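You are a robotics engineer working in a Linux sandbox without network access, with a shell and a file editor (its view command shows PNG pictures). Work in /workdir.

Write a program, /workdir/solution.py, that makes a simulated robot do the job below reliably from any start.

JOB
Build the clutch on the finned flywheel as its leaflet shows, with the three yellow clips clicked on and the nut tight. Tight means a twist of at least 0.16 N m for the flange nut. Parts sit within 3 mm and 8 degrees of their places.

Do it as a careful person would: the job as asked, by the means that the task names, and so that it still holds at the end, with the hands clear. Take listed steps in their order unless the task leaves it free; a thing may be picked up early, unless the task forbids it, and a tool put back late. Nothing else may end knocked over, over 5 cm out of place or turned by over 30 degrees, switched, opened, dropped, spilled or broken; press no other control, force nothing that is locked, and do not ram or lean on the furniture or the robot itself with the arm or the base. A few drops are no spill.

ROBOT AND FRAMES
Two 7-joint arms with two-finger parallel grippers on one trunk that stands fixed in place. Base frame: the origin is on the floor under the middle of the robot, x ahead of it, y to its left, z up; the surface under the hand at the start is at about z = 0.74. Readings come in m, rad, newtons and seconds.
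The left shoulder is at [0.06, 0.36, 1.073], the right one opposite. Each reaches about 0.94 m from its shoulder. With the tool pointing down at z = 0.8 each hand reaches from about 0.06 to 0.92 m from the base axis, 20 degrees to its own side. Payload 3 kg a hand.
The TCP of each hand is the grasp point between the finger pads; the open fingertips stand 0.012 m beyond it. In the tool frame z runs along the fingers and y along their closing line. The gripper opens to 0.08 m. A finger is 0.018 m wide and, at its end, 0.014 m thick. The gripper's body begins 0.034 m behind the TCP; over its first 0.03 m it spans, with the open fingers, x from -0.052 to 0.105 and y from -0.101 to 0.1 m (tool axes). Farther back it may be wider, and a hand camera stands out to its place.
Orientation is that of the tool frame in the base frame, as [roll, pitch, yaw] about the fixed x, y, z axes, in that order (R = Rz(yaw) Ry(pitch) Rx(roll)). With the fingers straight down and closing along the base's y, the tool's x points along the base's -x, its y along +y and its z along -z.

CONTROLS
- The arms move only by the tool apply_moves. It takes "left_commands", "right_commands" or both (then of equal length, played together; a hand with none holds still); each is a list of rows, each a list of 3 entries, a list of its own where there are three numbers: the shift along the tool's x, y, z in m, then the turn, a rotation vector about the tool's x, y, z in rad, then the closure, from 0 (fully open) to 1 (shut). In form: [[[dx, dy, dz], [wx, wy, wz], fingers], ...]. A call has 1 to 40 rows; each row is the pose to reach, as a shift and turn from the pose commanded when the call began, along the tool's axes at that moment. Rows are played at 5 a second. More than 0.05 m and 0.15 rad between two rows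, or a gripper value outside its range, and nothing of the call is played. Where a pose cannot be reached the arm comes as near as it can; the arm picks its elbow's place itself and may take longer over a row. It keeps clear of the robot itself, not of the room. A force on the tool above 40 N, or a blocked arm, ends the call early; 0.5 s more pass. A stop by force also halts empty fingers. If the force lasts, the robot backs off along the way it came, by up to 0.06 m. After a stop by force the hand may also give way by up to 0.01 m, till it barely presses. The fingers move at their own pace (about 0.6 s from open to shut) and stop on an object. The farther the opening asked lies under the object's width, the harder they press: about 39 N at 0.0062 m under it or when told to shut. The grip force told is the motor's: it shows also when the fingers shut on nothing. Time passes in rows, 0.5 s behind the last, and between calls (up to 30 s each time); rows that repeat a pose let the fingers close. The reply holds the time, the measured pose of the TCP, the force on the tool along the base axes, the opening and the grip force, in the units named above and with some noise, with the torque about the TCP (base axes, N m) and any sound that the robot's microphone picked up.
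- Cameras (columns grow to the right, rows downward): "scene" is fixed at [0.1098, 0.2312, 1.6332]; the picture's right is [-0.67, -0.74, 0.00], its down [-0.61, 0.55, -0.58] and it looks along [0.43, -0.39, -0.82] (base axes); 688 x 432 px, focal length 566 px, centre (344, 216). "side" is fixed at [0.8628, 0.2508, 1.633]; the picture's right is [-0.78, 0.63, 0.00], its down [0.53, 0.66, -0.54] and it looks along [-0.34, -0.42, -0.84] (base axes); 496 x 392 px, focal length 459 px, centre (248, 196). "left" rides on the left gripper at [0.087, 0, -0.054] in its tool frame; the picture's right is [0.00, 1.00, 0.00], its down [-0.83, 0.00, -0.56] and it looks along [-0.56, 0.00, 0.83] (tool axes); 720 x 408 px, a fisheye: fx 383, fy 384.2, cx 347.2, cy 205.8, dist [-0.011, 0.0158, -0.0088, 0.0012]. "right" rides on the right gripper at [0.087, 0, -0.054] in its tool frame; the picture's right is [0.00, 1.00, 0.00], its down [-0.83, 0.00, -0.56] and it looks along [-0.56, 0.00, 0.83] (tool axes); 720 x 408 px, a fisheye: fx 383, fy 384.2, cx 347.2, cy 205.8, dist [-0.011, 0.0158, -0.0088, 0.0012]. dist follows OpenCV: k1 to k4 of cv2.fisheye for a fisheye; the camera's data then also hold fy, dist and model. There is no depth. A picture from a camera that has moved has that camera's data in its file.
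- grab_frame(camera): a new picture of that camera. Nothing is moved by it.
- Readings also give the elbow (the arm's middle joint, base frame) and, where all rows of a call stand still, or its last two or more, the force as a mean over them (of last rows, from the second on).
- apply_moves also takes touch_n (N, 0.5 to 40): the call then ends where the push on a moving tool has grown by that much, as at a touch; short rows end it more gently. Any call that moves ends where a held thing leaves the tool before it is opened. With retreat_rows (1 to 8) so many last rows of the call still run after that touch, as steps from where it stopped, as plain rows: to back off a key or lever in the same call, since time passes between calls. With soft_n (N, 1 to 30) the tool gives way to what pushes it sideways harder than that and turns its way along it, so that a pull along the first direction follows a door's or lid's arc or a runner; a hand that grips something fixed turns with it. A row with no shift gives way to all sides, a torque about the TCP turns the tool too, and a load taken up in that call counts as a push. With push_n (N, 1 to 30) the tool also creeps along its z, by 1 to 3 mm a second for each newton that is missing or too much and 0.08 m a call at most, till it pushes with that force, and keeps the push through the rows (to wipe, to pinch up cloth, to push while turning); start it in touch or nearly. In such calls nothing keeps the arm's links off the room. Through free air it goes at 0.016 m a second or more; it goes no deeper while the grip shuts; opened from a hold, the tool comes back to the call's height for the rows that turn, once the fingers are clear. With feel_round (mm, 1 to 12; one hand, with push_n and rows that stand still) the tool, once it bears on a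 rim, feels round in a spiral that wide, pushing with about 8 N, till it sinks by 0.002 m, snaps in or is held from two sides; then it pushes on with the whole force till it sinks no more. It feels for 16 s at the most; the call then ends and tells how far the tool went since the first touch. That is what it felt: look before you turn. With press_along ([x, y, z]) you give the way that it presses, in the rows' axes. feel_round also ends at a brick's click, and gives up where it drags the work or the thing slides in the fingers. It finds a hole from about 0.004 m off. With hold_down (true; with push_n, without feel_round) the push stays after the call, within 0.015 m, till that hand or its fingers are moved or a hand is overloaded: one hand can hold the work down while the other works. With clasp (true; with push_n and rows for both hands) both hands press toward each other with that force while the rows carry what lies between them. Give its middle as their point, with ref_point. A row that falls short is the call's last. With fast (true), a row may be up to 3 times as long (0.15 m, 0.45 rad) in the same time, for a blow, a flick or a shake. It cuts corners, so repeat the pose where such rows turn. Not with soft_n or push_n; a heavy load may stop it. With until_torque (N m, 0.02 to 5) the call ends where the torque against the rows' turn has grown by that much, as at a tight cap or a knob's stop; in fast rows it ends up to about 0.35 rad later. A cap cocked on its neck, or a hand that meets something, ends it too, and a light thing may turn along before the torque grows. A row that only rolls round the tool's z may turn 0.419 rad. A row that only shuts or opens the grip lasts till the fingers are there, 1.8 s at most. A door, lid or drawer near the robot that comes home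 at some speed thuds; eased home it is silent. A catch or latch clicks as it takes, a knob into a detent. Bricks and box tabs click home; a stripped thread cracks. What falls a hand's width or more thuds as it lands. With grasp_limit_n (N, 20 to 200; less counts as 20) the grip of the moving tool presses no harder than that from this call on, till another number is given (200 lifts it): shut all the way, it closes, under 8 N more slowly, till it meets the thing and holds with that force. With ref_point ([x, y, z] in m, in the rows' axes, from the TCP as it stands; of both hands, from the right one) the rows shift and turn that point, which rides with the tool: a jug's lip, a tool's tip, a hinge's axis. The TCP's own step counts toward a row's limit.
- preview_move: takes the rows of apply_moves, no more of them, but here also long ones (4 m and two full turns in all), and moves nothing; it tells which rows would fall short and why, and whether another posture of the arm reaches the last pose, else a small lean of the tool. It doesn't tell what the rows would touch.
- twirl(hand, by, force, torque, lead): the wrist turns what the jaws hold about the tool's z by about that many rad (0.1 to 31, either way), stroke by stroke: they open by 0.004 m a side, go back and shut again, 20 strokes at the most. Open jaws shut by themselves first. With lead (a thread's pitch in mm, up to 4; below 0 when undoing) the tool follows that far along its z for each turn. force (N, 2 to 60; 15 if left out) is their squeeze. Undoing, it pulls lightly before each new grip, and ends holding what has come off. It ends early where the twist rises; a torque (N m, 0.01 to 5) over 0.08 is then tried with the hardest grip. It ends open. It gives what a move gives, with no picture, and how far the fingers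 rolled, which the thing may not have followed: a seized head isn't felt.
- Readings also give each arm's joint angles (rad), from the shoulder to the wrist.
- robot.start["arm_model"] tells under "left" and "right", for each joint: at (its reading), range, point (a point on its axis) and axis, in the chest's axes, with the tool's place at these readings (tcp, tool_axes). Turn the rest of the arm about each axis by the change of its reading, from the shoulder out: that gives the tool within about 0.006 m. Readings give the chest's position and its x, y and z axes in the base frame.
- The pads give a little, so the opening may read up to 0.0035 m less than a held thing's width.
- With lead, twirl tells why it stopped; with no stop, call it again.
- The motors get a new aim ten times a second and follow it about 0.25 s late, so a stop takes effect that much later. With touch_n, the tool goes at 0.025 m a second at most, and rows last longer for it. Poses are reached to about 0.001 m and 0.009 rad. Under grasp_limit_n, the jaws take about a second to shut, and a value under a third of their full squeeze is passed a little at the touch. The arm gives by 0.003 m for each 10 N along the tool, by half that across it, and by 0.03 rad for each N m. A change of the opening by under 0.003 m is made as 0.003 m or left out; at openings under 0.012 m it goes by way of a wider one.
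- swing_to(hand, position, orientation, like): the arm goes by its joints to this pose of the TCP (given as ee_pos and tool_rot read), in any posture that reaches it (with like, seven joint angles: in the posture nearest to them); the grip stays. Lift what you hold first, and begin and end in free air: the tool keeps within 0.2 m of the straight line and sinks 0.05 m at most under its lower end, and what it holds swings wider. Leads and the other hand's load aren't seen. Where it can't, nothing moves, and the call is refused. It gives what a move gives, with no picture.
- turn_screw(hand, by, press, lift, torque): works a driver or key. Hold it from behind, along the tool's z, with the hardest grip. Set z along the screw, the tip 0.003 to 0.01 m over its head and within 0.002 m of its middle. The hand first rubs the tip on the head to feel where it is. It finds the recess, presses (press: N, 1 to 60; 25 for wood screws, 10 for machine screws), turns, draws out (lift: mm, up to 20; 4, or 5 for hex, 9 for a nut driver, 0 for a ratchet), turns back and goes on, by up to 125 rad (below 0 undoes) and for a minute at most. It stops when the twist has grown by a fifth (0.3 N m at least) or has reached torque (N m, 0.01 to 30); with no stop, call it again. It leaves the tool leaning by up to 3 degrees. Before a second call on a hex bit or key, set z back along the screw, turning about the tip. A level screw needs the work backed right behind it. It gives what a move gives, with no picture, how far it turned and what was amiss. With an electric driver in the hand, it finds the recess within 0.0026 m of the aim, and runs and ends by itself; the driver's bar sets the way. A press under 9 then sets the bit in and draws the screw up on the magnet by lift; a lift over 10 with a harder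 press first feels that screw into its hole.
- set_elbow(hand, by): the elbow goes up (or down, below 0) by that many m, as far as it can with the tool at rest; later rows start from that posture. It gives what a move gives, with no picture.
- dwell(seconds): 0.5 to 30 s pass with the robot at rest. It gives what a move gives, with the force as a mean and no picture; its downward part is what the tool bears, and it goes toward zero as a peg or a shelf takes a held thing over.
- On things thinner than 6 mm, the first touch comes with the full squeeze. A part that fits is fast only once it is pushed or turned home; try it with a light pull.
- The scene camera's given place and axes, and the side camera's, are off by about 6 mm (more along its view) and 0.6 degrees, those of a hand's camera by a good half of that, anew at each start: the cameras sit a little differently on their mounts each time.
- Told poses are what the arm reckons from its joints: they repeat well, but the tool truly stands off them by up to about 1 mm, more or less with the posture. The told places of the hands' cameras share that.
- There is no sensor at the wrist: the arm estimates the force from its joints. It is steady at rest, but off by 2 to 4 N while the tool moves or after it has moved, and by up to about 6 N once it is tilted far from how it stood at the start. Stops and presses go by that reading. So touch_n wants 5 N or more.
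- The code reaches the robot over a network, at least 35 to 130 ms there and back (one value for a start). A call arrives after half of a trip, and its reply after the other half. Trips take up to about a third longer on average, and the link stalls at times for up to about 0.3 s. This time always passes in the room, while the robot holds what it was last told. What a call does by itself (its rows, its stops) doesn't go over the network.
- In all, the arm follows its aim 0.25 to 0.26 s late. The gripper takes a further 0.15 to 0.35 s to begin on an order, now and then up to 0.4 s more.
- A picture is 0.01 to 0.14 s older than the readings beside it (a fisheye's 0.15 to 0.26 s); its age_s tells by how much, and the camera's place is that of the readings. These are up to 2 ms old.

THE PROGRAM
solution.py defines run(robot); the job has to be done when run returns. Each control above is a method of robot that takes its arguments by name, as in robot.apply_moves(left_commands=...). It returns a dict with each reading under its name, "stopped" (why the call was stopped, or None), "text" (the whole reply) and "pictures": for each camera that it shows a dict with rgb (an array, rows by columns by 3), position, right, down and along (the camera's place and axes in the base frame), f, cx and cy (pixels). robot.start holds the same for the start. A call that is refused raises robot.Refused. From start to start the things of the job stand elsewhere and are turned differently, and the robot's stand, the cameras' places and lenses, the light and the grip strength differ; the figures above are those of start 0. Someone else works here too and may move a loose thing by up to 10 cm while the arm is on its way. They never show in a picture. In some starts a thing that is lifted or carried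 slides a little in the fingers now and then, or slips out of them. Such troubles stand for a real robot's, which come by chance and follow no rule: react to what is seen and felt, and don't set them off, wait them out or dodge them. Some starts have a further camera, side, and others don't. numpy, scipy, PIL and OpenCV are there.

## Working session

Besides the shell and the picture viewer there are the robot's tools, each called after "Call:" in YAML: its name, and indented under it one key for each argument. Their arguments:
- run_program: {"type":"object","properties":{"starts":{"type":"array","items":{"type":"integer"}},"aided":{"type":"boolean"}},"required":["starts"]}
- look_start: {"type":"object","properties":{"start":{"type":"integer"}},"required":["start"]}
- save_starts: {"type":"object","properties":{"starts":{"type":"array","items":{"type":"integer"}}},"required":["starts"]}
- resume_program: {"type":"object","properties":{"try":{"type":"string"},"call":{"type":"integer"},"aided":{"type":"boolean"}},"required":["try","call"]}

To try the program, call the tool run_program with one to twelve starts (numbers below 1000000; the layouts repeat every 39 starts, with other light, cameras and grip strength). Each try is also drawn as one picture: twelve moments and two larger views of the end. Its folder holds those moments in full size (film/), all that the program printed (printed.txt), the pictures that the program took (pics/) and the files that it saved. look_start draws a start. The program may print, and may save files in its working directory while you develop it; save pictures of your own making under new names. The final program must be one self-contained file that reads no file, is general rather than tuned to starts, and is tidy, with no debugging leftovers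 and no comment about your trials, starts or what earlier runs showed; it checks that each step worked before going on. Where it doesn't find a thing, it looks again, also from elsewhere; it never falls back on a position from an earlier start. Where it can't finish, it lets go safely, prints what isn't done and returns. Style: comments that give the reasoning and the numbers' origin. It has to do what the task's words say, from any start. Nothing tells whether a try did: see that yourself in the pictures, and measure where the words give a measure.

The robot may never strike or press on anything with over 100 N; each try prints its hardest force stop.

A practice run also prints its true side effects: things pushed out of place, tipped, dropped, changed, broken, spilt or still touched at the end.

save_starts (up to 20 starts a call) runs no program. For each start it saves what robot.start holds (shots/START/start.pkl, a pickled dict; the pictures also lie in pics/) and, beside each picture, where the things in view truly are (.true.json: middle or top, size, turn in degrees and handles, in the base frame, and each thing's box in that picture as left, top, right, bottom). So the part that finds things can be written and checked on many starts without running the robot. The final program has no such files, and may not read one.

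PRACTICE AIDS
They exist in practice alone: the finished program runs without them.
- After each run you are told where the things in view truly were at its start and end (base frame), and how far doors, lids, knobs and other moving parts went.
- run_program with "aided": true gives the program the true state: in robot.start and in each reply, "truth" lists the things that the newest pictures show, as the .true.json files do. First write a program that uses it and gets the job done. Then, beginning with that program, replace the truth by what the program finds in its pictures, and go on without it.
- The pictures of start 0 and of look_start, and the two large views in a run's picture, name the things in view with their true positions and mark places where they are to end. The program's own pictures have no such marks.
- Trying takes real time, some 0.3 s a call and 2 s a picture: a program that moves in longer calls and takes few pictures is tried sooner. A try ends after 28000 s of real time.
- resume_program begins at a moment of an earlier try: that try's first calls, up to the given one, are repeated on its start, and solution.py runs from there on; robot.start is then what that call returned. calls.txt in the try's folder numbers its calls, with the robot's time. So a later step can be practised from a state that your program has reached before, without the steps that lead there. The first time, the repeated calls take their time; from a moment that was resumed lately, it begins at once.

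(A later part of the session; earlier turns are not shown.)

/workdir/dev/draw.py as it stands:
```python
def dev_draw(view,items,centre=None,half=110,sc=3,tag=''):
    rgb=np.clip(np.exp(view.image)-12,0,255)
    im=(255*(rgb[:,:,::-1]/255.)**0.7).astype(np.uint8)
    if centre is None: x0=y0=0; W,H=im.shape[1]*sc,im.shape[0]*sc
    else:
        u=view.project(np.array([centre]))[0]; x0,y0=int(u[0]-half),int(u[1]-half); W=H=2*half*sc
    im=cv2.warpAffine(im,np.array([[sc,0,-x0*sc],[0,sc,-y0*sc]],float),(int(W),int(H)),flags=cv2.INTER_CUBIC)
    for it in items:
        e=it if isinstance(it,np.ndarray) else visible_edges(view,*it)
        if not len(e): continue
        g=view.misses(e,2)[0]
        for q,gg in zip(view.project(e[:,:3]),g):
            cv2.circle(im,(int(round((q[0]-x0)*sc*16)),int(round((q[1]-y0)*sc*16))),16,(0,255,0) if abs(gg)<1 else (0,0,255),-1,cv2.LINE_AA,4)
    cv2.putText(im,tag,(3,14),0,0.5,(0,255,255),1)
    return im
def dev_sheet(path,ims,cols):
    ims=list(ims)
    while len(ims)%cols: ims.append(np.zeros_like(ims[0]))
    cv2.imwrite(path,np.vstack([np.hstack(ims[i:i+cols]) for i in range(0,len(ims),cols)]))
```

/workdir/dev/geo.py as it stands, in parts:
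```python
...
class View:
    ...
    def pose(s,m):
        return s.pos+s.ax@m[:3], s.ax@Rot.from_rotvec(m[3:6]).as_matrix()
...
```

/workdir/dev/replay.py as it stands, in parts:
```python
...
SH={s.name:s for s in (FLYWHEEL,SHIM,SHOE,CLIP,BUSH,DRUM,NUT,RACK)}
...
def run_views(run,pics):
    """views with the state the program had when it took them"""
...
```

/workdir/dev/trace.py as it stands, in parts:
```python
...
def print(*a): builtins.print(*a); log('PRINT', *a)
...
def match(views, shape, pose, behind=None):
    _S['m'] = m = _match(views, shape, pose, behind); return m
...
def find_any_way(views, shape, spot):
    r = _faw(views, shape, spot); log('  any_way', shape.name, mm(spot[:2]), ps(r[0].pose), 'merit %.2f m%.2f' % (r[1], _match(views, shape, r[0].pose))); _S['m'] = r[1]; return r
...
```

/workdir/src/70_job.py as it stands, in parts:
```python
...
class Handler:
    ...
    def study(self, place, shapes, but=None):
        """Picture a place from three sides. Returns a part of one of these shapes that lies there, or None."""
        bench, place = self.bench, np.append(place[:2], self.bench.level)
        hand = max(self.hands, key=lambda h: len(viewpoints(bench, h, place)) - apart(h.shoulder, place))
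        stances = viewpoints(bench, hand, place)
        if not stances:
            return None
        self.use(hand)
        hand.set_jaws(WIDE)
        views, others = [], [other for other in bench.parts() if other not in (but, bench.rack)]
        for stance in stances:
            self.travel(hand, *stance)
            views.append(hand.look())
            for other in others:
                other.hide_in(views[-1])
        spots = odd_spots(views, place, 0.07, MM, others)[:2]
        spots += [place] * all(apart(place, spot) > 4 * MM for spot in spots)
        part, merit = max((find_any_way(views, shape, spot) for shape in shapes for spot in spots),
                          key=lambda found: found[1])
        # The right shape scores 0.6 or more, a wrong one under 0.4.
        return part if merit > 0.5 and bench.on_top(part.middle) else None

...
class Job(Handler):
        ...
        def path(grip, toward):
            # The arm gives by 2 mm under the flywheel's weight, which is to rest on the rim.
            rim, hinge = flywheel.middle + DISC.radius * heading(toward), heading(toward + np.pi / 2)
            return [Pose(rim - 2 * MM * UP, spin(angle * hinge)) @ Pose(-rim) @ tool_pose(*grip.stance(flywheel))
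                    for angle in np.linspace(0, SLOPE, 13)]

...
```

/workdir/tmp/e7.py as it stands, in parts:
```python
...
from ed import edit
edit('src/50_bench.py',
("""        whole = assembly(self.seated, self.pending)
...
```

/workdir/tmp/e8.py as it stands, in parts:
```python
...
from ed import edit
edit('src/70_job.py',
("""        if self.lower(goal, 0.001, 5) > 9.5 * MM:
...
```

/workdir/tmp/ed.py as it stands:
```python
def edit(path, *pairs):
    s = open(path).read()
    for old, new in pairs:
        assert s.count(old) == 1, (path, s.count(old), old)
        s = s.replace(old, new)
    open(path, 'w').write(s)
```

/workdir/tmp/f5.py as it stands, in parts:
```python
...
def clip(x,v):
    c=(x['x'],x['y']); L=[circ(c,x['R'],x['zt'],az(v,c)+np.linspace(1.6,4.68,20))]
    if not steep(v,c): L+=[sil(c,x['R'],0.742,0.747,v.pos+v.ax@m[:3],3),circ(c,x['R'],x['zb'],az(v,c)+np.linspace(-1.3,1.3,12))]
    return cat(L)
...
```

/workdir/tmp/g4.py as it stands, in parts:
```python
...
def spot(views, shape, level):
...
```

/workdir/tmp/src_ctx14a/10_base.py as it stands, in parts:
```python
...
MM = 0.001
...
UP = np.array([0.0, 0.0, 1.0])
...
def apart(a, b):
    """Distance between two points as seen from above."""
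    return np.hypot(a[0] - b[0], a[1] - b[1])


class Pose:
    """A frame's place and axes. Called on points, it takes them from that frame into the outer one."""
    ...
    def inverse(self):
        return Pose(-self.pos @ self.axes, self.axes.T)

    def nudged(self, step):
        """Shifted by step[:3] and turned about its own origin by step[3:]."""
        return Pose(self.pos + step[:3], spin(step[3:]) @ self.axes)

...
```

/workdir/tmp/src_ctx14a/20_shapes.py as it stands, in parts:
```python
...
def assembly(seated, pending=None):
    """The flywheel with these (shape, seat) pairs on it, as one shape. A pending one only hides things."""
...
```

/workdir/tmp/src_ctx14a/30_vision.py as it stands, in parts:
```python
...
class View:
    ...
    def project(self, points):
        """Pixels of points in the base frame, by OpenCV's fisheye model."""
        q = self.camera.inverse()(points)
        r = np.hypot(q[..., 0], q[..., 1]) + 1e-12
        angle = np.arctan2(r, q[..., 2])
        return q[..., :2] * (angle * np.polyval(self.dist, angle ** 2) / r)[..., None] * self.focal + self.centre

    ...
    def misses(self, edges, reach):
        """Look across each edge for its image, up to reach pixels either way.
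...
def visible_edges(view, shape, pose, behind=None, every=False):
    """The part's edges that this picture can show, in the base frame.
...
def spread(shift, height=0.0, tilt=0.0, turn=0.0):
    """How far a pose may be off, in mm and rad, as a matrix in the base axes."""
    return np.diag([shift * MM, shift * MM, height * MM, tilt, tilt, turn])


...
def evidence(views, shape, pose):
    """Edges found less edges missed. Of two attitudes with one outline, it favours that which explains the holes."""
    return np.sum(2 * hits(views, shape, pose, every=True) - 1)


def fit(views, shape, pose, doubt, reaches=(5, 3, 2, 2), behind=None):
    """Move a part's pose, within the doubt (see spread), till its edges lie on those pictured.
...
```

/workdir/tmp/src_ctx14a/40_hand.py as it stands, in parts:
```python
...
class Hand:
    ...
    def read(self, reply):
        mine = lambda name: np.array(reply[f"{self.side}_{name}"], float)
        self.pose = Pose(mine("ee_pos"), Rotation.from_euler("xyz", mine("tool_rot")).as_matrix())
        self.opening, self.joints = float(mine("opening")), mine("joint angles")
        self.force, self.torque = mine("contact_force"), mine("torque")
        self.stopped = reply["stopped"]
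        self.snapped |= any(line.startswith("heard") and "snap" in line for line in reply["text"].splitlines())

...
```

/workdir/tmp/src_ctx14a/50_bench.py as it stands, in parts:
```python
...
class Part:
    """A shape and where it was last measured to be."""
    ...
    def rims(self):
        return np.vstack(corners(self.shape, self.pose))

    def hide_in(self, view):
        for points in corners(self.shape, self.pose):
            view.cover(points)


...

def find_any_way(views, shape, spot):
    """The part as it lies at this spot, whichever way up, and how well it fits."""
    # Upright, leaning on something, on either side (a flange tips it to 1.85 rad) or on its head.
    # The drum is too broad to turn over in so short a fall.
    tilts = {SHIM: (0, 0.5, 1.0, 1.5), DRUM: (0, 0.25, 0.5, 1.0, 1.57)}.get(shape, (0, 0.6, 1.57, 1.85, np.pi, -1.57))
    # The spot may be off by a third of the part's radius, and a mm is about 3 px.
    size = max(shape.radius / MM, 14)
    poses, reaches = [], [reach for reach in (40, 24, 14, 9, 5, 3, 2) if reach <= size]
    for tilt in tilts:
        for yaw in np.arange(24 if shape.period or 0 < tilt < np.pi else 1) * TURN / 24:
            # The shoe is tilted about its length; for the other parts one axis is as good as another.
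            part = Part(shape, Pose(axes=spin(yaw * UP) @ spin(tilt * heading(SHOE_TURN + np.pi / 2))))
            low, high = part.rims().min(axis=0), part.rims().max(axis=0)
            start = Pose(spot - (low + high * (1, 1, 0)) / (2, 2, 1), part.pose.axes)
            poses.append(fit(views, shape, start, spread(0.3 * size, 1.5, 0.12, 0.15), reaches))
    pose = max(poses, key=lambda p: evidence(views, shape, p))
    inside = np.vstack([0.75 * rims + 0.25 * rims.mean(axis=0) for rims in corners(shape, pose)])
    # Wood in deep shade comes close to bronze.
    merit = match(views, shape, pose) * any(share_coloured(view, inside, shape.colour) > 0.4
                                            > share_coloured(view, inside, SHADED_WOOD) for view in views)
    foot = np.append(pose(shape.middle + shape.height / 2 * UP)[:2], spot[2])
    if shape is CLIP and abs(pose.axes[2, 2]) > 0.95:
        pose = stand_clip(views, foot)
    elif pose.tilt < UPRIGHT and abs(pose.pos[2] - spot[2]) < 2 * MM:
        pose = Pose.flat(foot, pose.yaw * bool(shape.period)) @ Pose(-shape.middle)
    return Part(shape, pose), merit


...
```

```bash
cd /workdir && cat dev/replay.py && cat tmp/h6.py | head -50 && awk '$1>=286 && $1<=297' runs/066_start188/log.txt | grep "look ->" ; cat src/30_vision.py
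```

```text
exec(open('/workdir/dev/load.py').read())
SH={s.name:s for s in (FLYWHEEL,SHIM,SHOE,CLIP,BUSH,DRUM,NUT,RACK)}
_P=lambda p: Pose(p[0],np.array(p[1]))
def run_views(run,pics):
    """views with the state the program had when it took them"""
    rows={d['pic']:d for d in map(json.loads,open(run+'/views.jsonl'))}
    pngs=[p for p in sorted(glob.glob(run+'/pics/*.png'),key=lambda p:int(os.path.basename(p).split('_')[0])) if not os.path.basename(p).startswith('000_')]
    out=[]
    for n in (pics if pics is not None else rows):
        d=rows[n]; h=FakeHand(d); h.mount=_P(d['mount']); h.pose=_P(d['pose']); h.wood=d['wood'] and complex(*d['wood'])
        v=View(h,read_pic(pngs[n-1])); v.d=d; v.name=str(n)
        v.seated=[(SH[s],_P(p)) for s,p in d['seated']]; v.fw=d['fw'] and _P(d['fw']); v.loose=[Part(SH[s],_P(p)) for s,p in d['loose']]
        v.load=d['load'] and (SH[d['load'][0]],v.tool@_P(d['load'][1])); v.rack=d['rack'] and Part(RACK,_P(d['rack'])); out.append(v)
    return out
exec(open('/workdir/dev/replay.py').read())
import re
print(SHOE.radius)
for f in sorted(glob.glob('runs/0[56]*/log.txt')):
    if not glob.glob(os.path.dirname(f)+'/pics/1*.png'): continue
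    pics=[]; seen=set()
    for l in open(f):
        if ' study [' in l: pics=[]
        m=re.search(r'look -> pic (\d+)',l)
        if m: pics.append(int(m.group(1)))
        m=re.search(r'any_way (\w+) \[ *([-\d.]+) +([-\d.]+) *\] (.*)',l)
        if m:
            spot=np.array([float(m.group(2)),float(m.group(3)),0])*MM; key=(m.group(1),*np.round(spot/0.01))
            if key in seen: continue
            seen.add(key)
            try: vs=run_views(os.path.dirname(f),pics)
            except Exception: continue
            spot[2]=vs[0].d['level']; sh=SH[m.group(1)]
            for v in vs:
                Part(assembly(v.seated),v.fw).hide_in(v)
                for o in v.loose:
                    if not (o.shape is sh and apart(o.middle,spot)<0.05): o.hide_in(v)
            p,me=find_any_way(vs,sh,spot)
            print(f[5:17],m.group(1),m.group(4),' => ',np.round((p.pose.pos-[0,0,0.74])/MM,1),'t%.2f merit %.2f'%(p.pose.tilt,me))
 286   350     look -> pic 70 yaw 1.35 lean 0.00
 291   360     look -> pic 71 yaw -1.83 lean -0.00
 294   364     look -> pic 72 yaw -0.52 lean 0.00
 297   368     look -> pic 73 yaw 0.79 lean 0.00

# ---------------------------------------------------------------------------
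# Pictures
# ---------------------------------------------------------------------------

TIP = 12 * MM           # the fingertips stand this far beyond the TCP
WIDE = 80 * MM
UPRIGHT = 0.25          # a part that is tilted by more has fallen over, or leans on something


def box(xs, ys, zs):
    """The corners, in m, of a box that is given in mm."""
    return np.array([(x, y, z) for x in xs for y in ys for z in zs], float) * MM


def camera_pose(picture):
    axes = np.array([picture["right"], picture["down"], picture["along"]]).T
    return Pose(picture["position"], Rotation.from_matrix(axes).as_matrix())


class View:
    """One picture of a hand's fisheye camera."""

    def __init__(self, hand, picture):
        self.hand, self.tool, self.opening = hand, hand.pose, hand.opening
        self.focal = np.array([picture["f"], picture.get("fy", picture["f"])])
        self.centre = np.array([picture["cx"], picture["cy"]])
        self.dist = np.append(np.asarray(picture["dist"])[::-1], 1.0)
        # In logarithms an edge is as strong in shade as in light; the 12 grey
        # levels that are added keep the grain of black areas from counting.
        smooth = cv2.GaussianBlur(picture["rgb"].astype(np.float32), (0, 0), 0.7)
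        self.image = np.log(smooth + 12)
        tone = np.log(cv2.GaussianBlur(smooth, (0, 0), 0.7) + 3)
        self.chroma = tone[..., :2] - tone[..., 1:]     # red over green, and green over blue
        # Pixels that may be measured: all but the border and the fingers, whose pads and roots are boxes in mm.
        self.clear = np.zeros(smooth.shape[:2], np.uint8)
        self.clear[3:-3, 3:-3] = 1
        half = self.opening / 2 / MM
        for s in (1, -1):
            pad = box((-9, 9), (s * half, s * (half + 14)), (-7, 11))
            root = box((-11, 11), (s * (half + 14), s * (half + 27)), (-27,))
            self.cover(self.tool(pad))
            self.cover(self.tool(np.vstack([box((-9, 9), (s * (half + 6), s * (half + 15)), (-6,)), root])))

    @property
    def camera(self):
        return self.tool @ self.hand.mount

    def project(self, points):
        """Pixels of points in the base frame, by OpenCV's fisheye model."""
        q = self.camera.inverse()(points)
        r = np.hypot(q[..., 0], q[..., 1]) + 1e-12
        angle = np.arctan2(r, q[..., 2])
        return q[..., :2] * (angle * np.polyval(self.dist, angle ** 2) / r)[..., None] * self.focal + self.centre

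    def cover(self, points):
        """Leave out of all measurements what lies behind these points, with 2 pixels for the blur."""
        hull = cv2.convexHull(np.round(self.project(points)).astype(np.int32))
        cv2.fillConvexPoly(self.clear, hull, 0)
        cv2.polylines(self.clear, [hull], True, 0, 5)

    @staticmethod
    def sample(image, pixels, smooth=cv2.INTER_LINEAR):
        grid = np.atleast_2d(pixels[..., 0]), np.atleast_2d(pixels[..., 1])
        values = cv2.remap(image, *(g.astype(np.float32) for g in grid), smooth)
        return values.reshape(pixels.shape[:-1] + image.shape[2:])

    def shows(self, pixels):
        return self.sample(self.clear, pixels, cv2.INTER_NEAREST) > 0

    def colour(self, pixels=None):
        """The chroma at these pixels, or at all, as one complex number.

        A camera's cast adds the same to every chroma, so it is taken out by comparing with the table's.
        """
        chroma = self.chroma if pixels is None else self.sample(self.chroma, pixels)
        return 1 + (chroma @ (1, 1j) - self.hand.wood) / WOOD_CHROMA

    def tinted(self, pixels, colour):
        """Whether the pixels are of this colour. Shade deepens a strong one, which does not count against it."""
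        (tint, leeway), seen = colour, self.colour(pixels)
        if abs(tint) > 1.5:
            seen /= np.maximum(abs(seen / tint), 1)
        return self.shows(pixels) & (abs(seen - tint) < leeway)

    def wooden(self, pixels):
        return self.tinted(pixels, WOOD) | self.tinted(pixels, SHADED_WOOD)

    def misses(self, edges, reach):
        """Look across each edge for its image, up to reach pixels either way.

        Returns how far off it lies (NaN where there is none), and by how many
        pixels a shift of the point along the base axes would close that gap.
        """
        points = edges[:, :3]
        pixels = self.project(points)
        slope = np.stack([self.project(points + 1e-5 * e) - pixels for e in np.eye(3)], axis=2) / 1e-5
        along = np.einsum("nij,nj->ni", slope, edges[:, 3:])
        along /= np.linalg.norm(along, axis=1, keepdims=True) + 1e-9
        across = along[:, ::-1] * (1, -1)
        steps = np.arange(-reach - 1, reach + 1.1, 0.5)
        track = pixels[:, None] + steps[:, None] * across[:, None]
        # Three tracks side by side calm the grain.
        profile = sum(self.sample(self.image, track + s * along[:, None], cv2.INTER_CUBIC) for s in (-1, 0, 1)) / 3
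        grey = np.exp(profile)
        change = np.linalg.norm(grey[:, 2:] - grey[:, :-2], axis=2) / grey.mean(axis=(1, 2))[:, None]
        before, here, after = change[:, :-2], change[:, 1:-1], change[:, 2:]
        steps = steps[2:-2]
        # Of several edges take a strong and near one; 0.05 is twice the grain.
        merit = np.where((here >= before) & (here > after) & (here > 0.05),
                         np.minimum(here, 0.3) * np.exp(-(steps / reach) ** 2), 0)
        best = np.arange(len(points)), merit.argmax(axis=1)
        # A parabola through the peak places it to a fraction of a pixel.
        bend = before[best] - 2 * here[best] + after[best]
        gap = steps[best[1]] + 0.25 * (before[best] - after[best]) / np.minimum(bend, -1e-9)
        return np.where(merit[best] > 0, gap, np.nan), np.einsum("ni,nij->nj", across, slope)


def corners(shape, pose):
    """For each cylinder of a part, the points round its two rims."""
    rim = np.array([heading(a) for a in np.arange(24) * TURN / 24])
    return [pose(np.vstack([rim * radius + (x, y, z) for z in (low, high)]))
            for x, y, radius, low, high in shape.solids]


def visible_edges(view, shape, pose, behind=None, every=False):
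    """The part's edges that this picture can show, in the base frame.

    behind is another (shape, pose) that may hide some of them.
    """
    eye = pose.inverse()(view.camera.pos)
    edges = shape.edges(eye, every or pose.tilt > UPRIGHT)
    edges = moved(edges[~hidden(edges[:, :3], eye, shape.solids)], pose)
    if behind:
        back = behind[1].inverse()
        edges = edges[~hidden(back(edges[:, :3]), back(view.camera.pos), behind[0].solids)]
    return edges[view.shows(view.project(edges[:, :3]))] if len(edges) else edges


def solve(rows, gaps, prior, reach):
    """Least squares in which stray edges count little; unknowns are in units of their spread."""
    step = np.zeros(len(prior))
    for scale in (reach, reach / 2, max(reach / 4, 0.5), max(reach / 4, 0.5)):
        # Neighbouring points of an edge err alike, so each counts as good to 1 px.
        weight = 1 / (1 + ((gaps - rows @ step) / scale) ** 2)
        step = np.linalg.solve(rows.T @ (rows * weight[:, None]) + np.eye(len(prior)),
                               rows.T @ (gaps * weight) - prior)
    return step


def spread(shift, height=0.0, tilt=0.0, turn=0.0):
    """How far a pose may be off, in mm and rad, as a matrix in the base axes."""
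    return np.diag([shift * MM, shift * MM, height * MM, tilt, tilt, turn])


def hits(views, shape, pose, behind=None, every=False):
    """For each point on the part's edges, whether the pictures show it within a pixel of its place."""
    return np.concatenate([[]] + [abs(view.misses(edges, 2)[0]) < 1 for view in views
                                  if len(edges := visible_edges(view, shape, pose, behind, every))])


def match(views, shape, pose, behind=None):
    """The share of the edges that are where they should be; it takes 15 points for a full score."""
    found = hits(views, shape, pose, behind)
    return found.sum() / max(len(found), 15)


def likeliest(views, shape, poses, behind=None):
    return max(poses, key=lambda pose: match(views, shape, pose, behind), default=None)


def evidence(views, shape, pose):
    """Edges found less edges missed. Of two attitudes with one outline, it favours that which explains the holes."""
    return np.sum(2 * hits(views, shape, pose, every=True) - 1)


def fit(views, shape, pose, doubt, reaches=(5, 3, 2, 2), behind=None):
    """Move a part's pose, within the doubt (see spread), till its edges lie on those pictured.

    reaches says for each round how many pixels away an edge is still looked for.
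    """
    total = np.zeros(6)
    for reach in reaches:
        rows, gaps = [np.zeros((0, 6))], [np.zeros(0)]
        for view in views:
            edges = visible_edges(view, shape, pose, behind)
            if len(edges):
                gap, pull = view.misses(edges, reach)
                found = ~np.isnan(gap)
                rows.append(np.c_[pull, np.cross(edges[:, :3] - pose.pos, pull)][found] @ doubt)
                gaps.append(gap[found])
        step = solve(np.vstack(rows), np.concatenate(gaps), total, reach)
        total += step
        pose = pose.nudged(doubt @ step)
    return pose


def refit(view, shape, pose, doubt, way):
    """Fit a part that is probably still at this pose, but may have moved by some mm along this way.

    Another place has to match clearly better, since one edge of a part may pass for the next.
    """
    poses = [fit([view], shape, Pose(pose.pos + slide * MM * way, pose.axes), doubt) for slide in (0, -3, 3, -6, 6)]
    return max(poses, key=lambda p: match([view], shape, p) + 0.12 * (p is poses[0]))


def search(view, shape, centre, half, step, most=8):
    """Level poses of a part within half of centre, as (score, pose), best first.

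    The picture is redrawn as seen from above at the height of the part's top
    face, where that face has the same outline wherever it lies. Edges are
    compared by direction alone, as glare can make a dark part a bright one.
    """
    size = fft.next_fast_len(int(2 * (half + shape.radius) / step) + 4)
    offsets = (np.arange(size) - size // 2) * step
    x, y = np.meshgrid(centre[0] + offsets, centre[1] + offsets, indexing="ij")
    pixels = view.project(np.stack([x, y, np.full_like(x, centre[2] + shape.face[0, 2])], axis=-1))
    above = cv2.GaussianBlur(view.sample(view.image, pixels), (0, 0), 0.8)
    slope = cv2.Sobel(above, -1, 0, 1, scale=1 / 8) + 1j * cv2.Sobel(above, -1, 1, 0, scale=1 / 8)
    field = (slope ** 2).sum(axis=2)      # squaring makes opposite directions equal
    # Any edge well above the grain, 0.04, counts alike.
    field *= ndimage.binary_erosion(view.shows(pixels), iterations=2) / (abs(field) + 0.04 ** 2)
    spectrum = fft.fft2(field.astype(np.complex64))
    # From one turn to the next, the part's rim moves by 2.5 steps, which the blur bridges.
    turns = max(1, int(shape.period * shape.radius / (2.5 * step)))
    best, best_yaw = np.zeros((size, size)), np.zeros((size, size))
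    for yaw in np.arange(turns) * shape.period / turns:
        edges = moved(shape.face - np.r_[shape.middle, 0, 0, 0], Pose.flat((0, 0, 0), yaw))
        pattern = np.zeros((size, size), np.complex64)
        np.add.at(pattern, tuple(np.round(edges[:, :2].T / step).astype(int)), -(edges[:, 3] + 1j * edges[:, 4]) ** 2)
        score = fft.ifft2(spectrum * fft.fft2(pattern).conj()).real / len(edges)
        best_yaw[score > best] = yaw
        best = np.maximum(best, score)
    best[np.maximum(abs(x - centre[0]), abs(y - centre[1])) > half] = 0
    # The score is about the share of the outline that shows; a quarter makes a place worth a fit.
    peaks = np.argwhere((best > 0.25) & (best == ndimage.maximum_filter(best, int(shape.radius / step) | 1)))
    peaks = sorted(map(tuple, peaks), key=lambda p: -best[p])[:most]
    return [(best[p], Pose.flat((x[p], y[p], centre[2]), best_yaw[p]) @ Pose(-shape.middle)) for p in peaks]


def turn_to_match(views, shape, pose):
    """Try a round part's turn in steps of 2 degrees, for its pins or holes."""
    return likeliest(views, shape, [Pose.flat(pose.pos, yaw) for yaw in np.arange(0, shape.period, np.radians(2))])


def pad_edges(view):
    """Straight edges of the black finger pads: a target fixed to the tool (mm, as pictured).

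    They run so that the pad lies on the same side of each.
    """
    half, edges = view.opening / 2 / MM, []
    for s in (1, -1):
        ends = [[(9, s * (half + 2), 9.4), (9, s * (half + 9.5), 9.4)],
                [(9, s * (half + 9.15), 9), (9, s * (half + 9.15), -5)],
                [(-9, s * (half + 8), -5.45), (-9, s * (half + 1), -5.45)]]
        edges += [line(*pair[::s], count=7) for pair in ends]
    return moved(np.vstack(edges), view.tool)


def find_pads(hand, view):
    """First correction of a camera's place: of all shifts up to 13 mm, the one that fits the pads.

    That is four times its usual error. A shift scores by how much darker it is just inside the edges than outside.
    """
    edges = pad_edges(view)
    along = view.project(edges[:, :3] + 1e-4 * edges[:, 3:]) - view.project(edges[:, :3])
    inward = along[:, ::-1] * (-1, 1) / np.linalg.norm(along, axis=1, keepdims=True)
    steps = np.arange(-13, 13.1, 0.5) * MM
    shifts = np.stack(np.meshgrid(steps, steps, steps[::2]), axis=-1).reshape(-1, 3)
    grey, scores = view.image.mean(axis=2), []
    for some in np.array_split(shifts, 16):
        pixels = view.project(edges[:, :3] - (some @ view.camera.axes.T)[:, None])
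        darker = view.sample(grey, pixels - 2 * inward) - view.sample(grey, pixels + 2 * inward)
        scores.append((np.clip(darker, -0.2, 0.4) * (pixels[..., 1] < len(grey) - 3)).sum(axis=1))
    hand.mount = hand.mount @ Pose(shifts[np.concatenate(scores).argmax()])
    calibrate(hand, [view], reaches=(3, 2, 2))


def calibrate(hand, views, shape=None, pose=None, reaches=(6, 4, 3, 2, 2)):
    """Correct the place of a hand's camera on its mount.

    The finger pads fix it near the TCP. A part that was pictured from several
    sides also fixes its aim; that part's pose is found along with it.
    """
    # The unknowns are the mount, the part's pose and a shift for each picture. The mount is off by some 3 mm
    # and 0.35 degrees; told poses, by 0.2 mm between nearby postures.
    scale = np.r_[[3 * MM] * 3, [0.006] * 3, np.diag(spread(10, 3, 0, 0.1)), [0.2 * MM] * 3 * len(views)]
    total = np.zeros(len(scale))
    total[:6] = np.r_[hand.mount.pos - hand.told_mount.pos,
                      Rotation.from_matrix(hand.mount.axes @ hand.told_mount.axes.T).as_rotvec()] / scale[:6]
    for reach in reaches:
        rows, gaps = [], []
        for i, view in enumerate(views):
            own = slice(12 + 3 * i, 15 + 3 * i)
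            targets = [(pad_edges(view), None)]
            if shape:
                here = Pose(pose.pos + (total * scale)[own], pose.axes)
                targets.append((visible_edges(view, shape, here), here))
            for edges, here in targets:
                if not len(edges):
                    continue
                gap, pull = view.misses(edges, reach)
                row = np.zeros((len(gap), len(scale)))
                row[:, :3] = -pull @ view.tool.axes
                row[:, 3:6] = -np.cross(edges[:, :3] - view.camera.pos, pull) @ view.tool.axes
                if here:
                    row[:, 6:12] = np.c_[pull, np.cross(edges[:, :3] - here.pos, pull)]
                    row[:, own] = pull
                rows.append(row[~np.isnan(gap)] * scale)
                gaps.append(gap[~np.isnan(gap)])
        step = solve(np.vstack(rows), np.concatenate(gaps), total, reach)
        total += step
        hand.mount = hand.mount.nudged((step * scale)[:6])
        if shape:
            pose = pose.nudged((step * scale)[6:12])
    return pose
```

```bash
cd /workdir && cat dev/load.py | head -60; cat > tmp/s1.py <<'E'
import sys
exec(open('/workdir/dev/replay.py').read())
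run,sh,x,y=sys.argv[1:5]; pics=list(map(int,sys.argv[5:]))
vs=run_views('runs/'+run,pics); sh=SH[sh]; spot=np.array([float(x)*MM,float(y)*MM,vs[0].d['level']])
for v in vs:
    if apart(v.fw.pos,spot)>0.05: Part(assembly(v.seated),v.fw).hide_in(v)
    for o in v.loose:
        if not (o.shape is sh and apart(o.middle,spot)<0.05): o.hide_in(v)
p,me=find_any_way(vs,sh,spot); print(p.pose.pos,p.pose.tilt,me,[round(match([v],sh,p.pose),2) for v in vs], 'low',(p.rims()[:,2].min()-spot[2])/MM)
tiles=[]
for v in vs:
    c=v.project(spot+0.01*UP).astype(int); img=np.clip(np.exp(v.image)-12,0,255).astype(np.uint8); S=3; H=90
    big=cv2.resize(img,None,fx=S,fy=S,interpolation=cv2.INTER_CUBIC); raw=big.copy()
    e=visible_edges(v,sh,p.pose); g=v.misses(e,2)[0]
    for q,gg in zip(v.project(e[:,:3]),g): cv2.circle(big,tuple(((q+0.5)*S).astype(int)),1,(0,255,0) if abs(gg)<1 else (255,0,0),-1)
    cr=lambda im: cv2.getRectSubPix(im,(2*H*S,2*H*S),(float(c[0]*S),float(c[1]*S)))
    tiles.append(np.vstack([cr(raw),cr(big)]))
cv2.imwrite('tmp/v.png',np.hstack(tiles)[...,::-1])
E
python3 tmp/s1.py 066_start188 shoe 602.1 105.6 71 72 73
```

```text
import pickle,glob,sys,os,json,time
for f in sorted(glob.glob('/workdir/src/[1-8]*.py'))+['/workdir/dev/draw.py']: exec(compile(open(f).read(),f,'exec'))
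np.set_printoptions(suppress=True,linewidth=200,precision=4)
class FakeHand:
    def __init__(s,d): s.told_mount=s.mount=Pose(*map(np.array,d['told'])); s.opening=d['opening']; s.side=d['side']
def load_views(pattern,hands=None):
    hands={} if hands is None else hands; out=[]
    for f in sorted(glob.glob(pattern)):
        d=pickle.load(open(f,'rb')); h=hands.setdefault(d['side'],FakeHand(d)); h.opening=d['opening']
        if 'mount' in d and not hasattr(h,'own'): h.mount=Pose(*d['mount'])
        h.pose=Pose(d['pos'],d['axes'])
        v=View(h,d['pic']); v.name=os.path.basename(f)[:-4]; v.d=d; out.append(v)
    return out
def read_pic(png):
    j=json.load(open(png[:-4]+'.json')); j['rgb']=cv2.imread(png)[:,:,::-1].copy(); return j
def survey_views(run):
    info=json.load(open(run+'/info.json')); pngs=[p for p in sorted(glob.glob(run+'/pics/*.png')) if '000_' not in p]
    hands={}; out=[]
    for d,png in zip(info['views'],pngs):
        new=d['side'] not in hands; h=hands.setdefault(d['side'],FakeHand(d)); h.opening=d['opening']; pic=read_pic(png)
        h.pose=camera_pose(pic)@Pose(*map(np.array,d['told'])).inverse(); v=View(h,pic); v.name=png[-13:-4]; out.append(v)
    for side in hands:
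        mine=[v for v in out if v.hand.side==side]; find_pads(hands[side],min(mine,key=lambda v:v.tool.pos[0])); hands[side].wood=np.median(np.vstack([v.chroma[v.clear>0] for v in mine]),axis=0)@(1,1j)
    return out,info['things']
SURVEYS=sorted(glob.glob('/workdir/runs/01[78]_start*'))
[0.6188 0.1122 0.7382] 0.38903160464402176 0.4567669172932331 [np.float64(0.68), np.float64(0.39), np.float64(0.31)] low -0.3298865631840009
```

View /workdir/tmp/v.png

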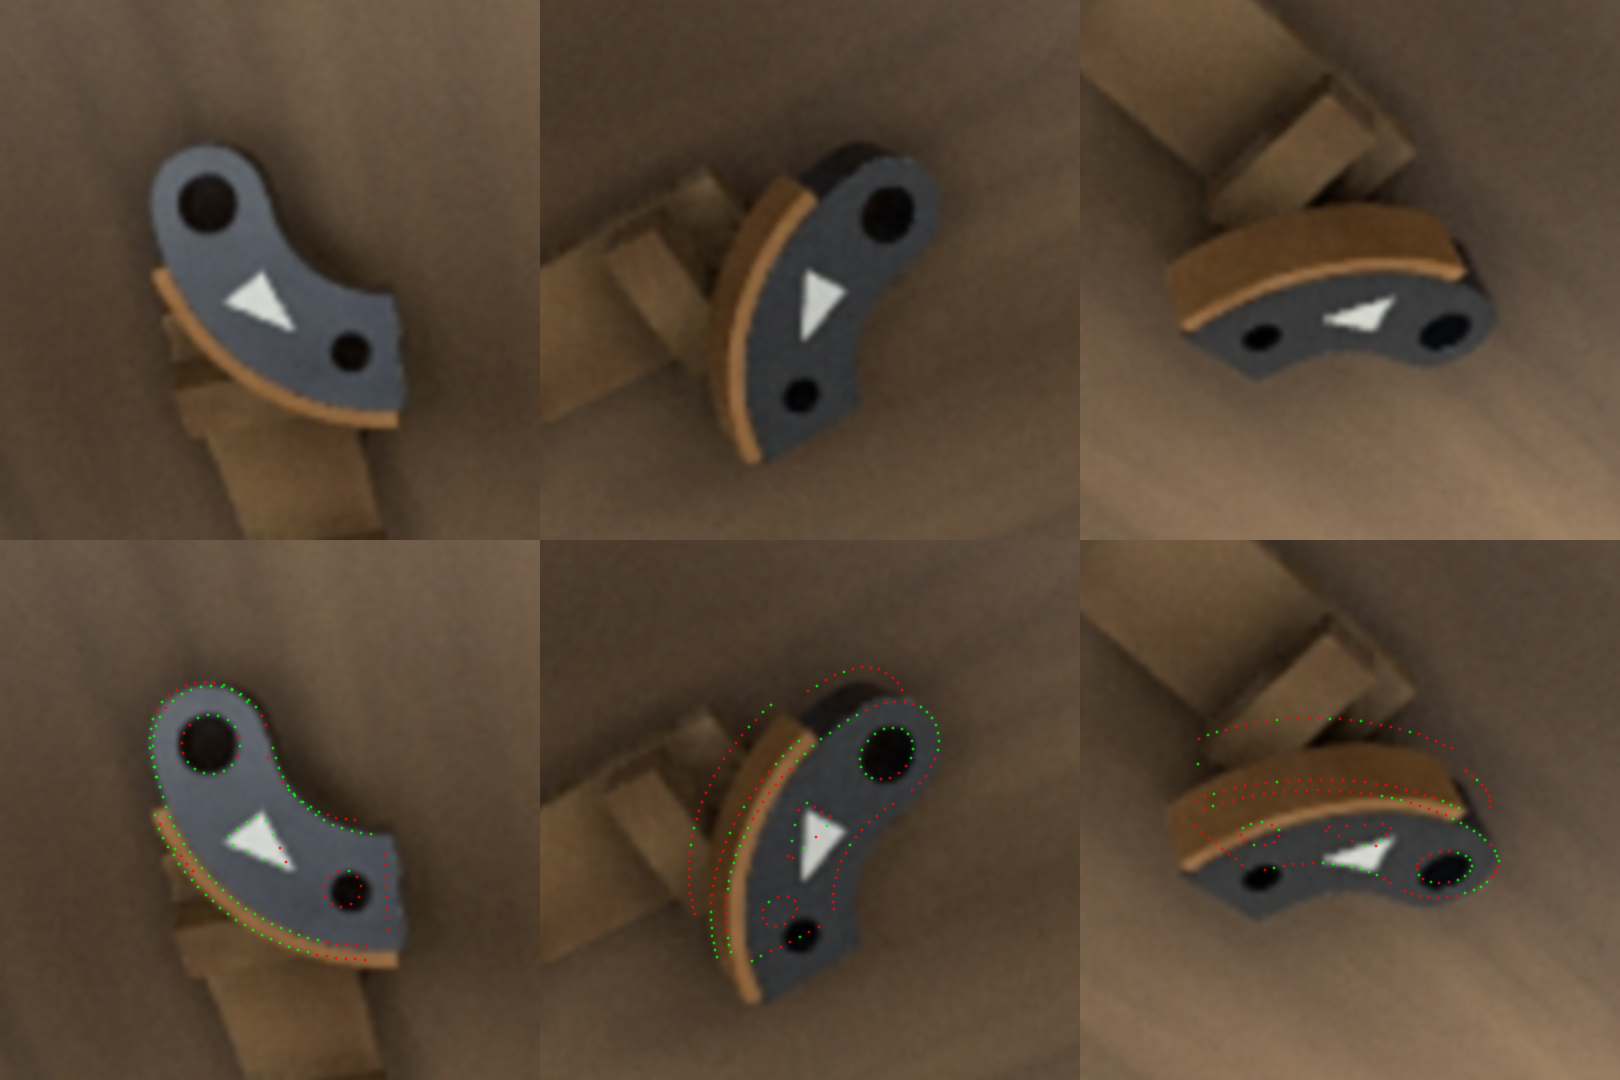

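```bash
cd /workdir && cp -r src tmp/src_ctx15a && python3 - <<'E'
import sys; sys.path.insert(0,'tmp')
from ed import edit
edit('src/50_bench.py',
('''def find_any_way(views, shape, spot):''','''def shake(views, shape, pose):
    """A fit may settle with only some of the edges right. So it is begun anew 3 mm or 0.25 rad off, in every way."""
    centre = Pose(shape.middle + shape.height / 2 * UP)
    for _ in range(3):
        starts = [(pose @ centre).nudged(way * step) @ centre.inverse()
                  for step in spread(3, 3, 0.25, 0.25) for way in (1, -1)]
        poses = [fit(views, shape, start, spread(3, 3, 0.12, 0.15), (9, 5, 3, 2)) for start in starts]
        pose = max([pose] + poses, key=lambda p: evidence(views, shape, p))
    return pose


def find_any_way(views, shape, spot):'''),
('''    pose = max(poses, key=lambda p: evidence(views, shape, p))
    inside''','''    pose = shake(views, shape, max(poses, key=lambda p: evidence(views, shape, p)))
    inside'''))
E
time python3 tmp/s1.py 066_start188 shoe 602.1 105.6 71 72 73; time python3 tmp/h6.py > tmp/h6.out; cut -c1-170 tmp/h6.out | awk '{print}' | grep -v "merit 0.00.*merit 0.00"
```

```text
[0.6223 0.1146 0.7445] 0.4183731692689814 0.9555984555984556 [np.float64(0.93), np.float64(0.98), np.float64(0.95)] low 0.5595667112386904
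0.024822853968412495
056_start113 bush [ 869.7 -191.7   -0.4] y0.0 t0.00 merit 0.91 m0.84  =>  [ 869.9 -191.6   -0.4] t0.00 merit 0.92
056_start113 nut [ 847.3 -122.2   -0.4] y143.3 t0.00 merit 0.79 m0.59  =>  [ 847.4 -122.2   -0.4] t0.00 merit 0.80
056_start133 shim [698.1  65.5  11.2] y94.1 t1.44 merit 0.78 m0.78  =>  [697.9  64.8  12.2] t1.42 merit 0.76
056_start133 shim [698.7  65.2  13.5] y97.3 t1.46 merit 0.78 m0.78  =>  [698.5  65.   14.5] t1.42 merit 0.82
056_start155 shoe [579.4  91.8   7.2] y26.5 t0.22 merit 0.95 m0.95  =>  [579.3  91.7   7.5] t0.23 merit 0.96
056_start155 shoe [553.7  95.6   5.5] y16.5 t0.18 merit 0.98 m0.98  =>  [553.7  95.6   5.7] t0.19 merit 0.99
058_start157 clip [463.8 -76.6   6. ] y145.6 t1.54 merit 0.92 m0.92  =>  [463.7 -76.5   6. ] t1.54 merit 0.93
061_start173 shim [703.1 478.    8. ] y-16.5 t1.78 merit 0.77 m0.77  =>  [701.9 476.7   2.2] t1.79 merit 0.88
061_start178 shoe [570.8 -16.3  13.7] y-72.4 t0.43 merit 0.93 m0.93  =>  [570.7 -16.4  14. ] t0.44 merit 0.93
061_start179 drum [ 632.4 -215.8   34. ] y-115.1 t2.87 merit 0.95 m0.95  =>  [ 626.1 -214.6   11. ] t0.27 merit 0.95
061_start179 drum [ 632.8 -215.6   34.5] y-114.5 t2.88 merit 0.90 m0.90  =>  [ 626.3 -214.6   11.1] t0.27 merit 0.95
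061_start179 drum [ 631.3 -188.6   39.6] y-117.1 t3.04 merit 0.19 m0.19  =>  [ 626.2 -210.6   28.7] t1.67 merit 0.23
066_start182 shoe [837.9 414.5  -8.9] y73.3 t1.45 merit 0.34 m0.34  =>  [828.8 399.1  31.1] t1.46 merit 0.41
066_start182 shoe [847.7 408.5  24.8] y-167.5 t1.93 merit 0.45 m0.45  =>  [847.  409.8  20.9] t1.94 merit 0.50
066_start182 shoe [ 597.3 -157.2   36.2] y149.8 t1.57 merit 0.86 m0.86  =>  [ 597.3 -157.2   36.2] t1.57 merit 0.86
066_start182 shoe [ 472.3 -127.1   36.3] y-149.5 t1.57 merit 0.85 m0.85  =>  [ 472.3 -127.1   36.3] t1.57 merit 0.85
066_start182 shoe [ 743.1 -153.6    4.6] y-12.5 t0.41 merit 0.48 m0.48  =>  [ 748.4 -154.1   28.9] t1.55 merit 0.00
066_start182 shoe [ 829.2 -156.7   38.8] y63.8 t1.89 merit 0.67 m0.67  =>  [ 806.1 -153.4   45.9] t1.19 merit 0.66
066_start182 shoe [ 769.2 -179.5   19.5] y118.0 t2.07 merit 0.00 m0.50  =>  [ 755.2 -153.5    0.1] t1.80 merit 0.51
066_start184 shoe [269.8 150.5  19.7] y-72.2 t1.41 merit 0.68 m0.68  =>  [269.7 152.   20.4] t1.41 merit 0.68
066_start184 shoe [289.4 422.8  37.6] y-37.9 t1.74 merit 0.54 m0.54  =>  [268.1 382.1  20.2] t1.38 merit 0.53
066_start184 shoe [894.4 420.9 -11.9] y10.3 t1.95 merit 0.45 m0.45  =>  [899.1 406.3  24.4] t1.93 merit 0.50
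066_start184 shoe [269.8 147.7  19.2] y-57.7 t1.40 merit 0.69 m0.69  =>  [270.  145.1  18. ] t1.41 merit 0.70
066_start184 shoe [490.1 -49.   34.9] y87.9 t1.57 merit 0.85 m0.85  =>  [490.2 -49.   34.9] t1.57 merit 0.85
066_start184 shoe [490.1 -49.   34.7] y88.1 t1.57 merit 0.84 m0.84  =>  [490.1 -49.1  34.7] t1.57 merit 0.84
066_start184 shoe [490.1 -49.1  34.7] y88.1 t1.57 merit 0.83 m0.83  =>  [490.1 -49.1  34.7] t1.57 merit 0.83
066_start184 clip [ 485.  -305.7   -0.9] y0.0 t0.00 merit 0.90 m0.91  =>  [ 485.  -305.7   -0.9] t0.00 merit 0.92
066_start185 shoe [684.1 -86.3  35.8] y-33.2 t1.56 merit 0.80 m0.80  =>  [684.  -86.3  35.8] t1.56 merit 0.81
066_start185 shoe [683.9 -86.2  35.9] y-34.3 t1.57 merit 0.86 m0.86  =>  [683.9 -86.2  35.9] t1.57 merit 0.85
066_start187 clip [ 649.  -257.9    6.3] y87.2 t1.57 merit 0.85 m0.85  =>  [ 649.  -257.9    6.3] t1.57 merit 0.85
066_start187 clip [383.2 -23.    6.5] y20.3 t1.60 merit 0.84 m0.84  =>  [383.2 -23.    6.5] t1.60 merit 0.84
066_start187 nut [695.8 426.6   9.3] y104.4 t1.76 merit 0.49 m0.49  =>  [696.5 425.9   8.5] t1.75 merit 0.52
066_start187 nut [ 612.4 -151.8   12.9] y-28.0 t1.91 merit 0.73 m0.73  =>  [ 612.3 -151.8   12.9] t1.91 merit 0.76
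066_start187 nut [ 612.3 -152.4   13.1] y-37.7 t1.96 merit 0.68 m0.68  =>  [ 612.7 -151.7   12.9] t1.89 merit 0.75
066_start187 nut [361.3 -43.9  12.5] y-170.3 t1.89 merit 0.73 m0.73  =>  [361.3 -44.   12.6] t1.89 merit 0.76
066_start187 nut [361.3 -44.   12.6] y-148.0 t1.89 merit 0.72 m0.72  =>  [361.3 -43.9  12.6] t1.89 merit 0.75
066_start188 shoe [618.8 112.2  -1.9] y167.4 t0.39 merit 0.45 m0.45  =>  [622.3 114.6   4.5] t0.42 merit 0.96
066_start188 shoe [619.6 108.2  -6. ] y168.9 t0.41 merit 0.42 m0.42  =>  [617.  105.8  -9.9] t0.50 merit 0.45
066_start188 shoe [845.9 397.6  43.2] y-157.4 t2.03 merit 0.45 m0.45  =>  [845.3 401.   45.8] t2.04 merit 0.51
066_start188 shoe [841.3 367.4  39.4] y178.0 t1.54 merit 0.00 m0.30  =>  [846.4 367.7  35.8] t1.53 merit 0.33
066_start189 shoe [ 369.  -127.7   36.6] y120.1 t1.58 merit 0.85 m0.85  =>  [ 369.  -127.8   36.6] t1.58 merit 0.86
066_start189 shoe [ 369.3 -128.1   36.6] y119.8 t1.59 merit 0.85 m0.85  =>  [ 369.3 -128.1   36.6] t1.59 merit 0.85
real	0m5.455s
user	0m5.392s
sys	0m0.107s

real	4m59.493s
user	4m53.905s
sys	0m0.357s
```

```bash
cd /workdir && python3 - <<'E'
import sys; sys.path.insert(0,'tmp')
from ed import edit
edit('src/70_job.py',
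('''        # The right shape scores 0.6 or more, a wrong one under 0.4.
        return part if merit > 0.5 and''','''        # The right shape scores 0.7 or more, a wrong one up to 0.5.
        return part if merit > 0.57 and'''))
E
grep -v "route ->\|look ->\| \. [lr] " runs/066_start182/log.txt | grep "INJECT\|PRINT\|truth new\|tip_fl\|====" | cut -c1-150 | head -70; cat tmp/z.py; ls runs/066_start182 runs/066_start182/film
```

```text
  77    98  mount ======== shim
 116   138  mount ======== shim
 144   169  mount ======== shim
 172   201  mount ======== shoe
 199   231  mount ======== shoe
 217   256   PRINT Putting it back, as the shoe has slid in the fingers.
 221   264  mount ======== shoe
 239   284   PRINT INJECT shoe flywheel [ 716. -201.]
 242   288  PRINT Setback 1: the shoe has left the fingers.
 373   467  mount ======== shoe
 383   475   tip_flywheel 
 400   501  PRINT Setback 2: a shoe was not to be seen on the table.
 527   679  mount ======== shoe
 538   688   tip_flywheel 
 555   714  PRINT Setback 3: a shoe was not to be seen on the table.
 682   889  mount ======== shoe
 693   898   tip_flywheel 
 710   923  PRINT Setback 4: a shoe was not to be seen on the table.
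 841  1100  mount ======== shoe
 868  1147  mount ======== shoe
 890  1186  PRINT Setback 5: the jaws closed to 0.0 mm on the shoe.
 936  1249  mount ======== shoe
 967  1284  mount ======== shoe
 986  1311  mount ======== shoe
1005  1338   PRINT INJECT shoe flywheel [ 765. -148.]
1008  1343  PRINT Setback 6: the shoe has left the fingers.
1153  1559  mount ======== shoe
1158  1563   tip_flywheel 
1174  1587  PRINT Setback 7: a shoe was not to be seen on the table.
1330  1810  mount ======== shoe
1336  1815   tip_flywheel 
1353  1840  PRINT Setback 8: a shoe was not to be seen on the table.
1480  2019  mount ======== shoe
1486  2024   tip_flywheel 
1501  2048  PRINT Setback 9: a shoe was not to be seen on the table.
1630  2235  mount ======== shoe
1636  2240   tip_flywheel 
1653  2266  PRINT Setback 10: a shoe was not to be seen on the table.
1780  2447  mount ======== shoe
1786  2453   tip_flywheel 
1801  2477  PRINT Setback 11: a shoe was not to be seen on the table.
1928  2660  mount ======== shoe
1934  2665   tip_flywheel 
1950  2690  PRINT Setback 12: a shoe was not to be seen on the table.
1950  2690  PRINT Given up, as a shoe was not to be seen on the table. Not done: 1 x shoe, 3 x clip, 1 x bush, 1 x drum, 1 x nut.
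# z.py half scale cols run:pic ... : crops round the flywheel with the assembly's edges
exec(open('/workdir/dev/replay.py').read())
half,sc,cols=map(int,sys.argv[1:4]); ims=[]
for a in sys.argv[4:]:
    r,p=a.split(':'); v=run_views('runs/'+r,[int(p)])[0]
    ims.append(dev_draw(v,[],v.fw((0,0,0.045)),half,sc,a[4:]))
dev_sheet('tmp/v.png',ims,cols)
runs/066_start182:
calls.txt
film
film.png
log.txt
map.npz
pics
printed.txt
solution.py
views.jsonl

runs/066_start182/film:
00_0s.png
01_54s.png
02_130s.png
03_205s.png
04_402s.png
05_637s.png
06_893s.png
07_1113s.png
08_1547s.png
09_1913s.png
10_2480s.png
11_2693s.png
```

```bash
cd /workdir && for c in 383 538 693 1158 1336 1486 1636 1934; do awk -v c=$c '$1<=c' runs/066_start182/log.txt | grep "look ->" | tail -2 | awk '{printf "066_start182:%s ", $6}'; done > tmp/l.txt; cat tmp/l.txt; python3 tmp/z.py 150 1 4 $(cat tmp/l.txt)
```

```text
066_start182:99 066_start182:100 066_start182:142 066_start182:143 066_start182:185 066_start182:186 066_start182:308 066_start182:309 066_start182:355 066_start182:356 066_start182:396 066_start182:397 066_start182:437 066_start182:438 066_start182:519 066_start182:520 
```

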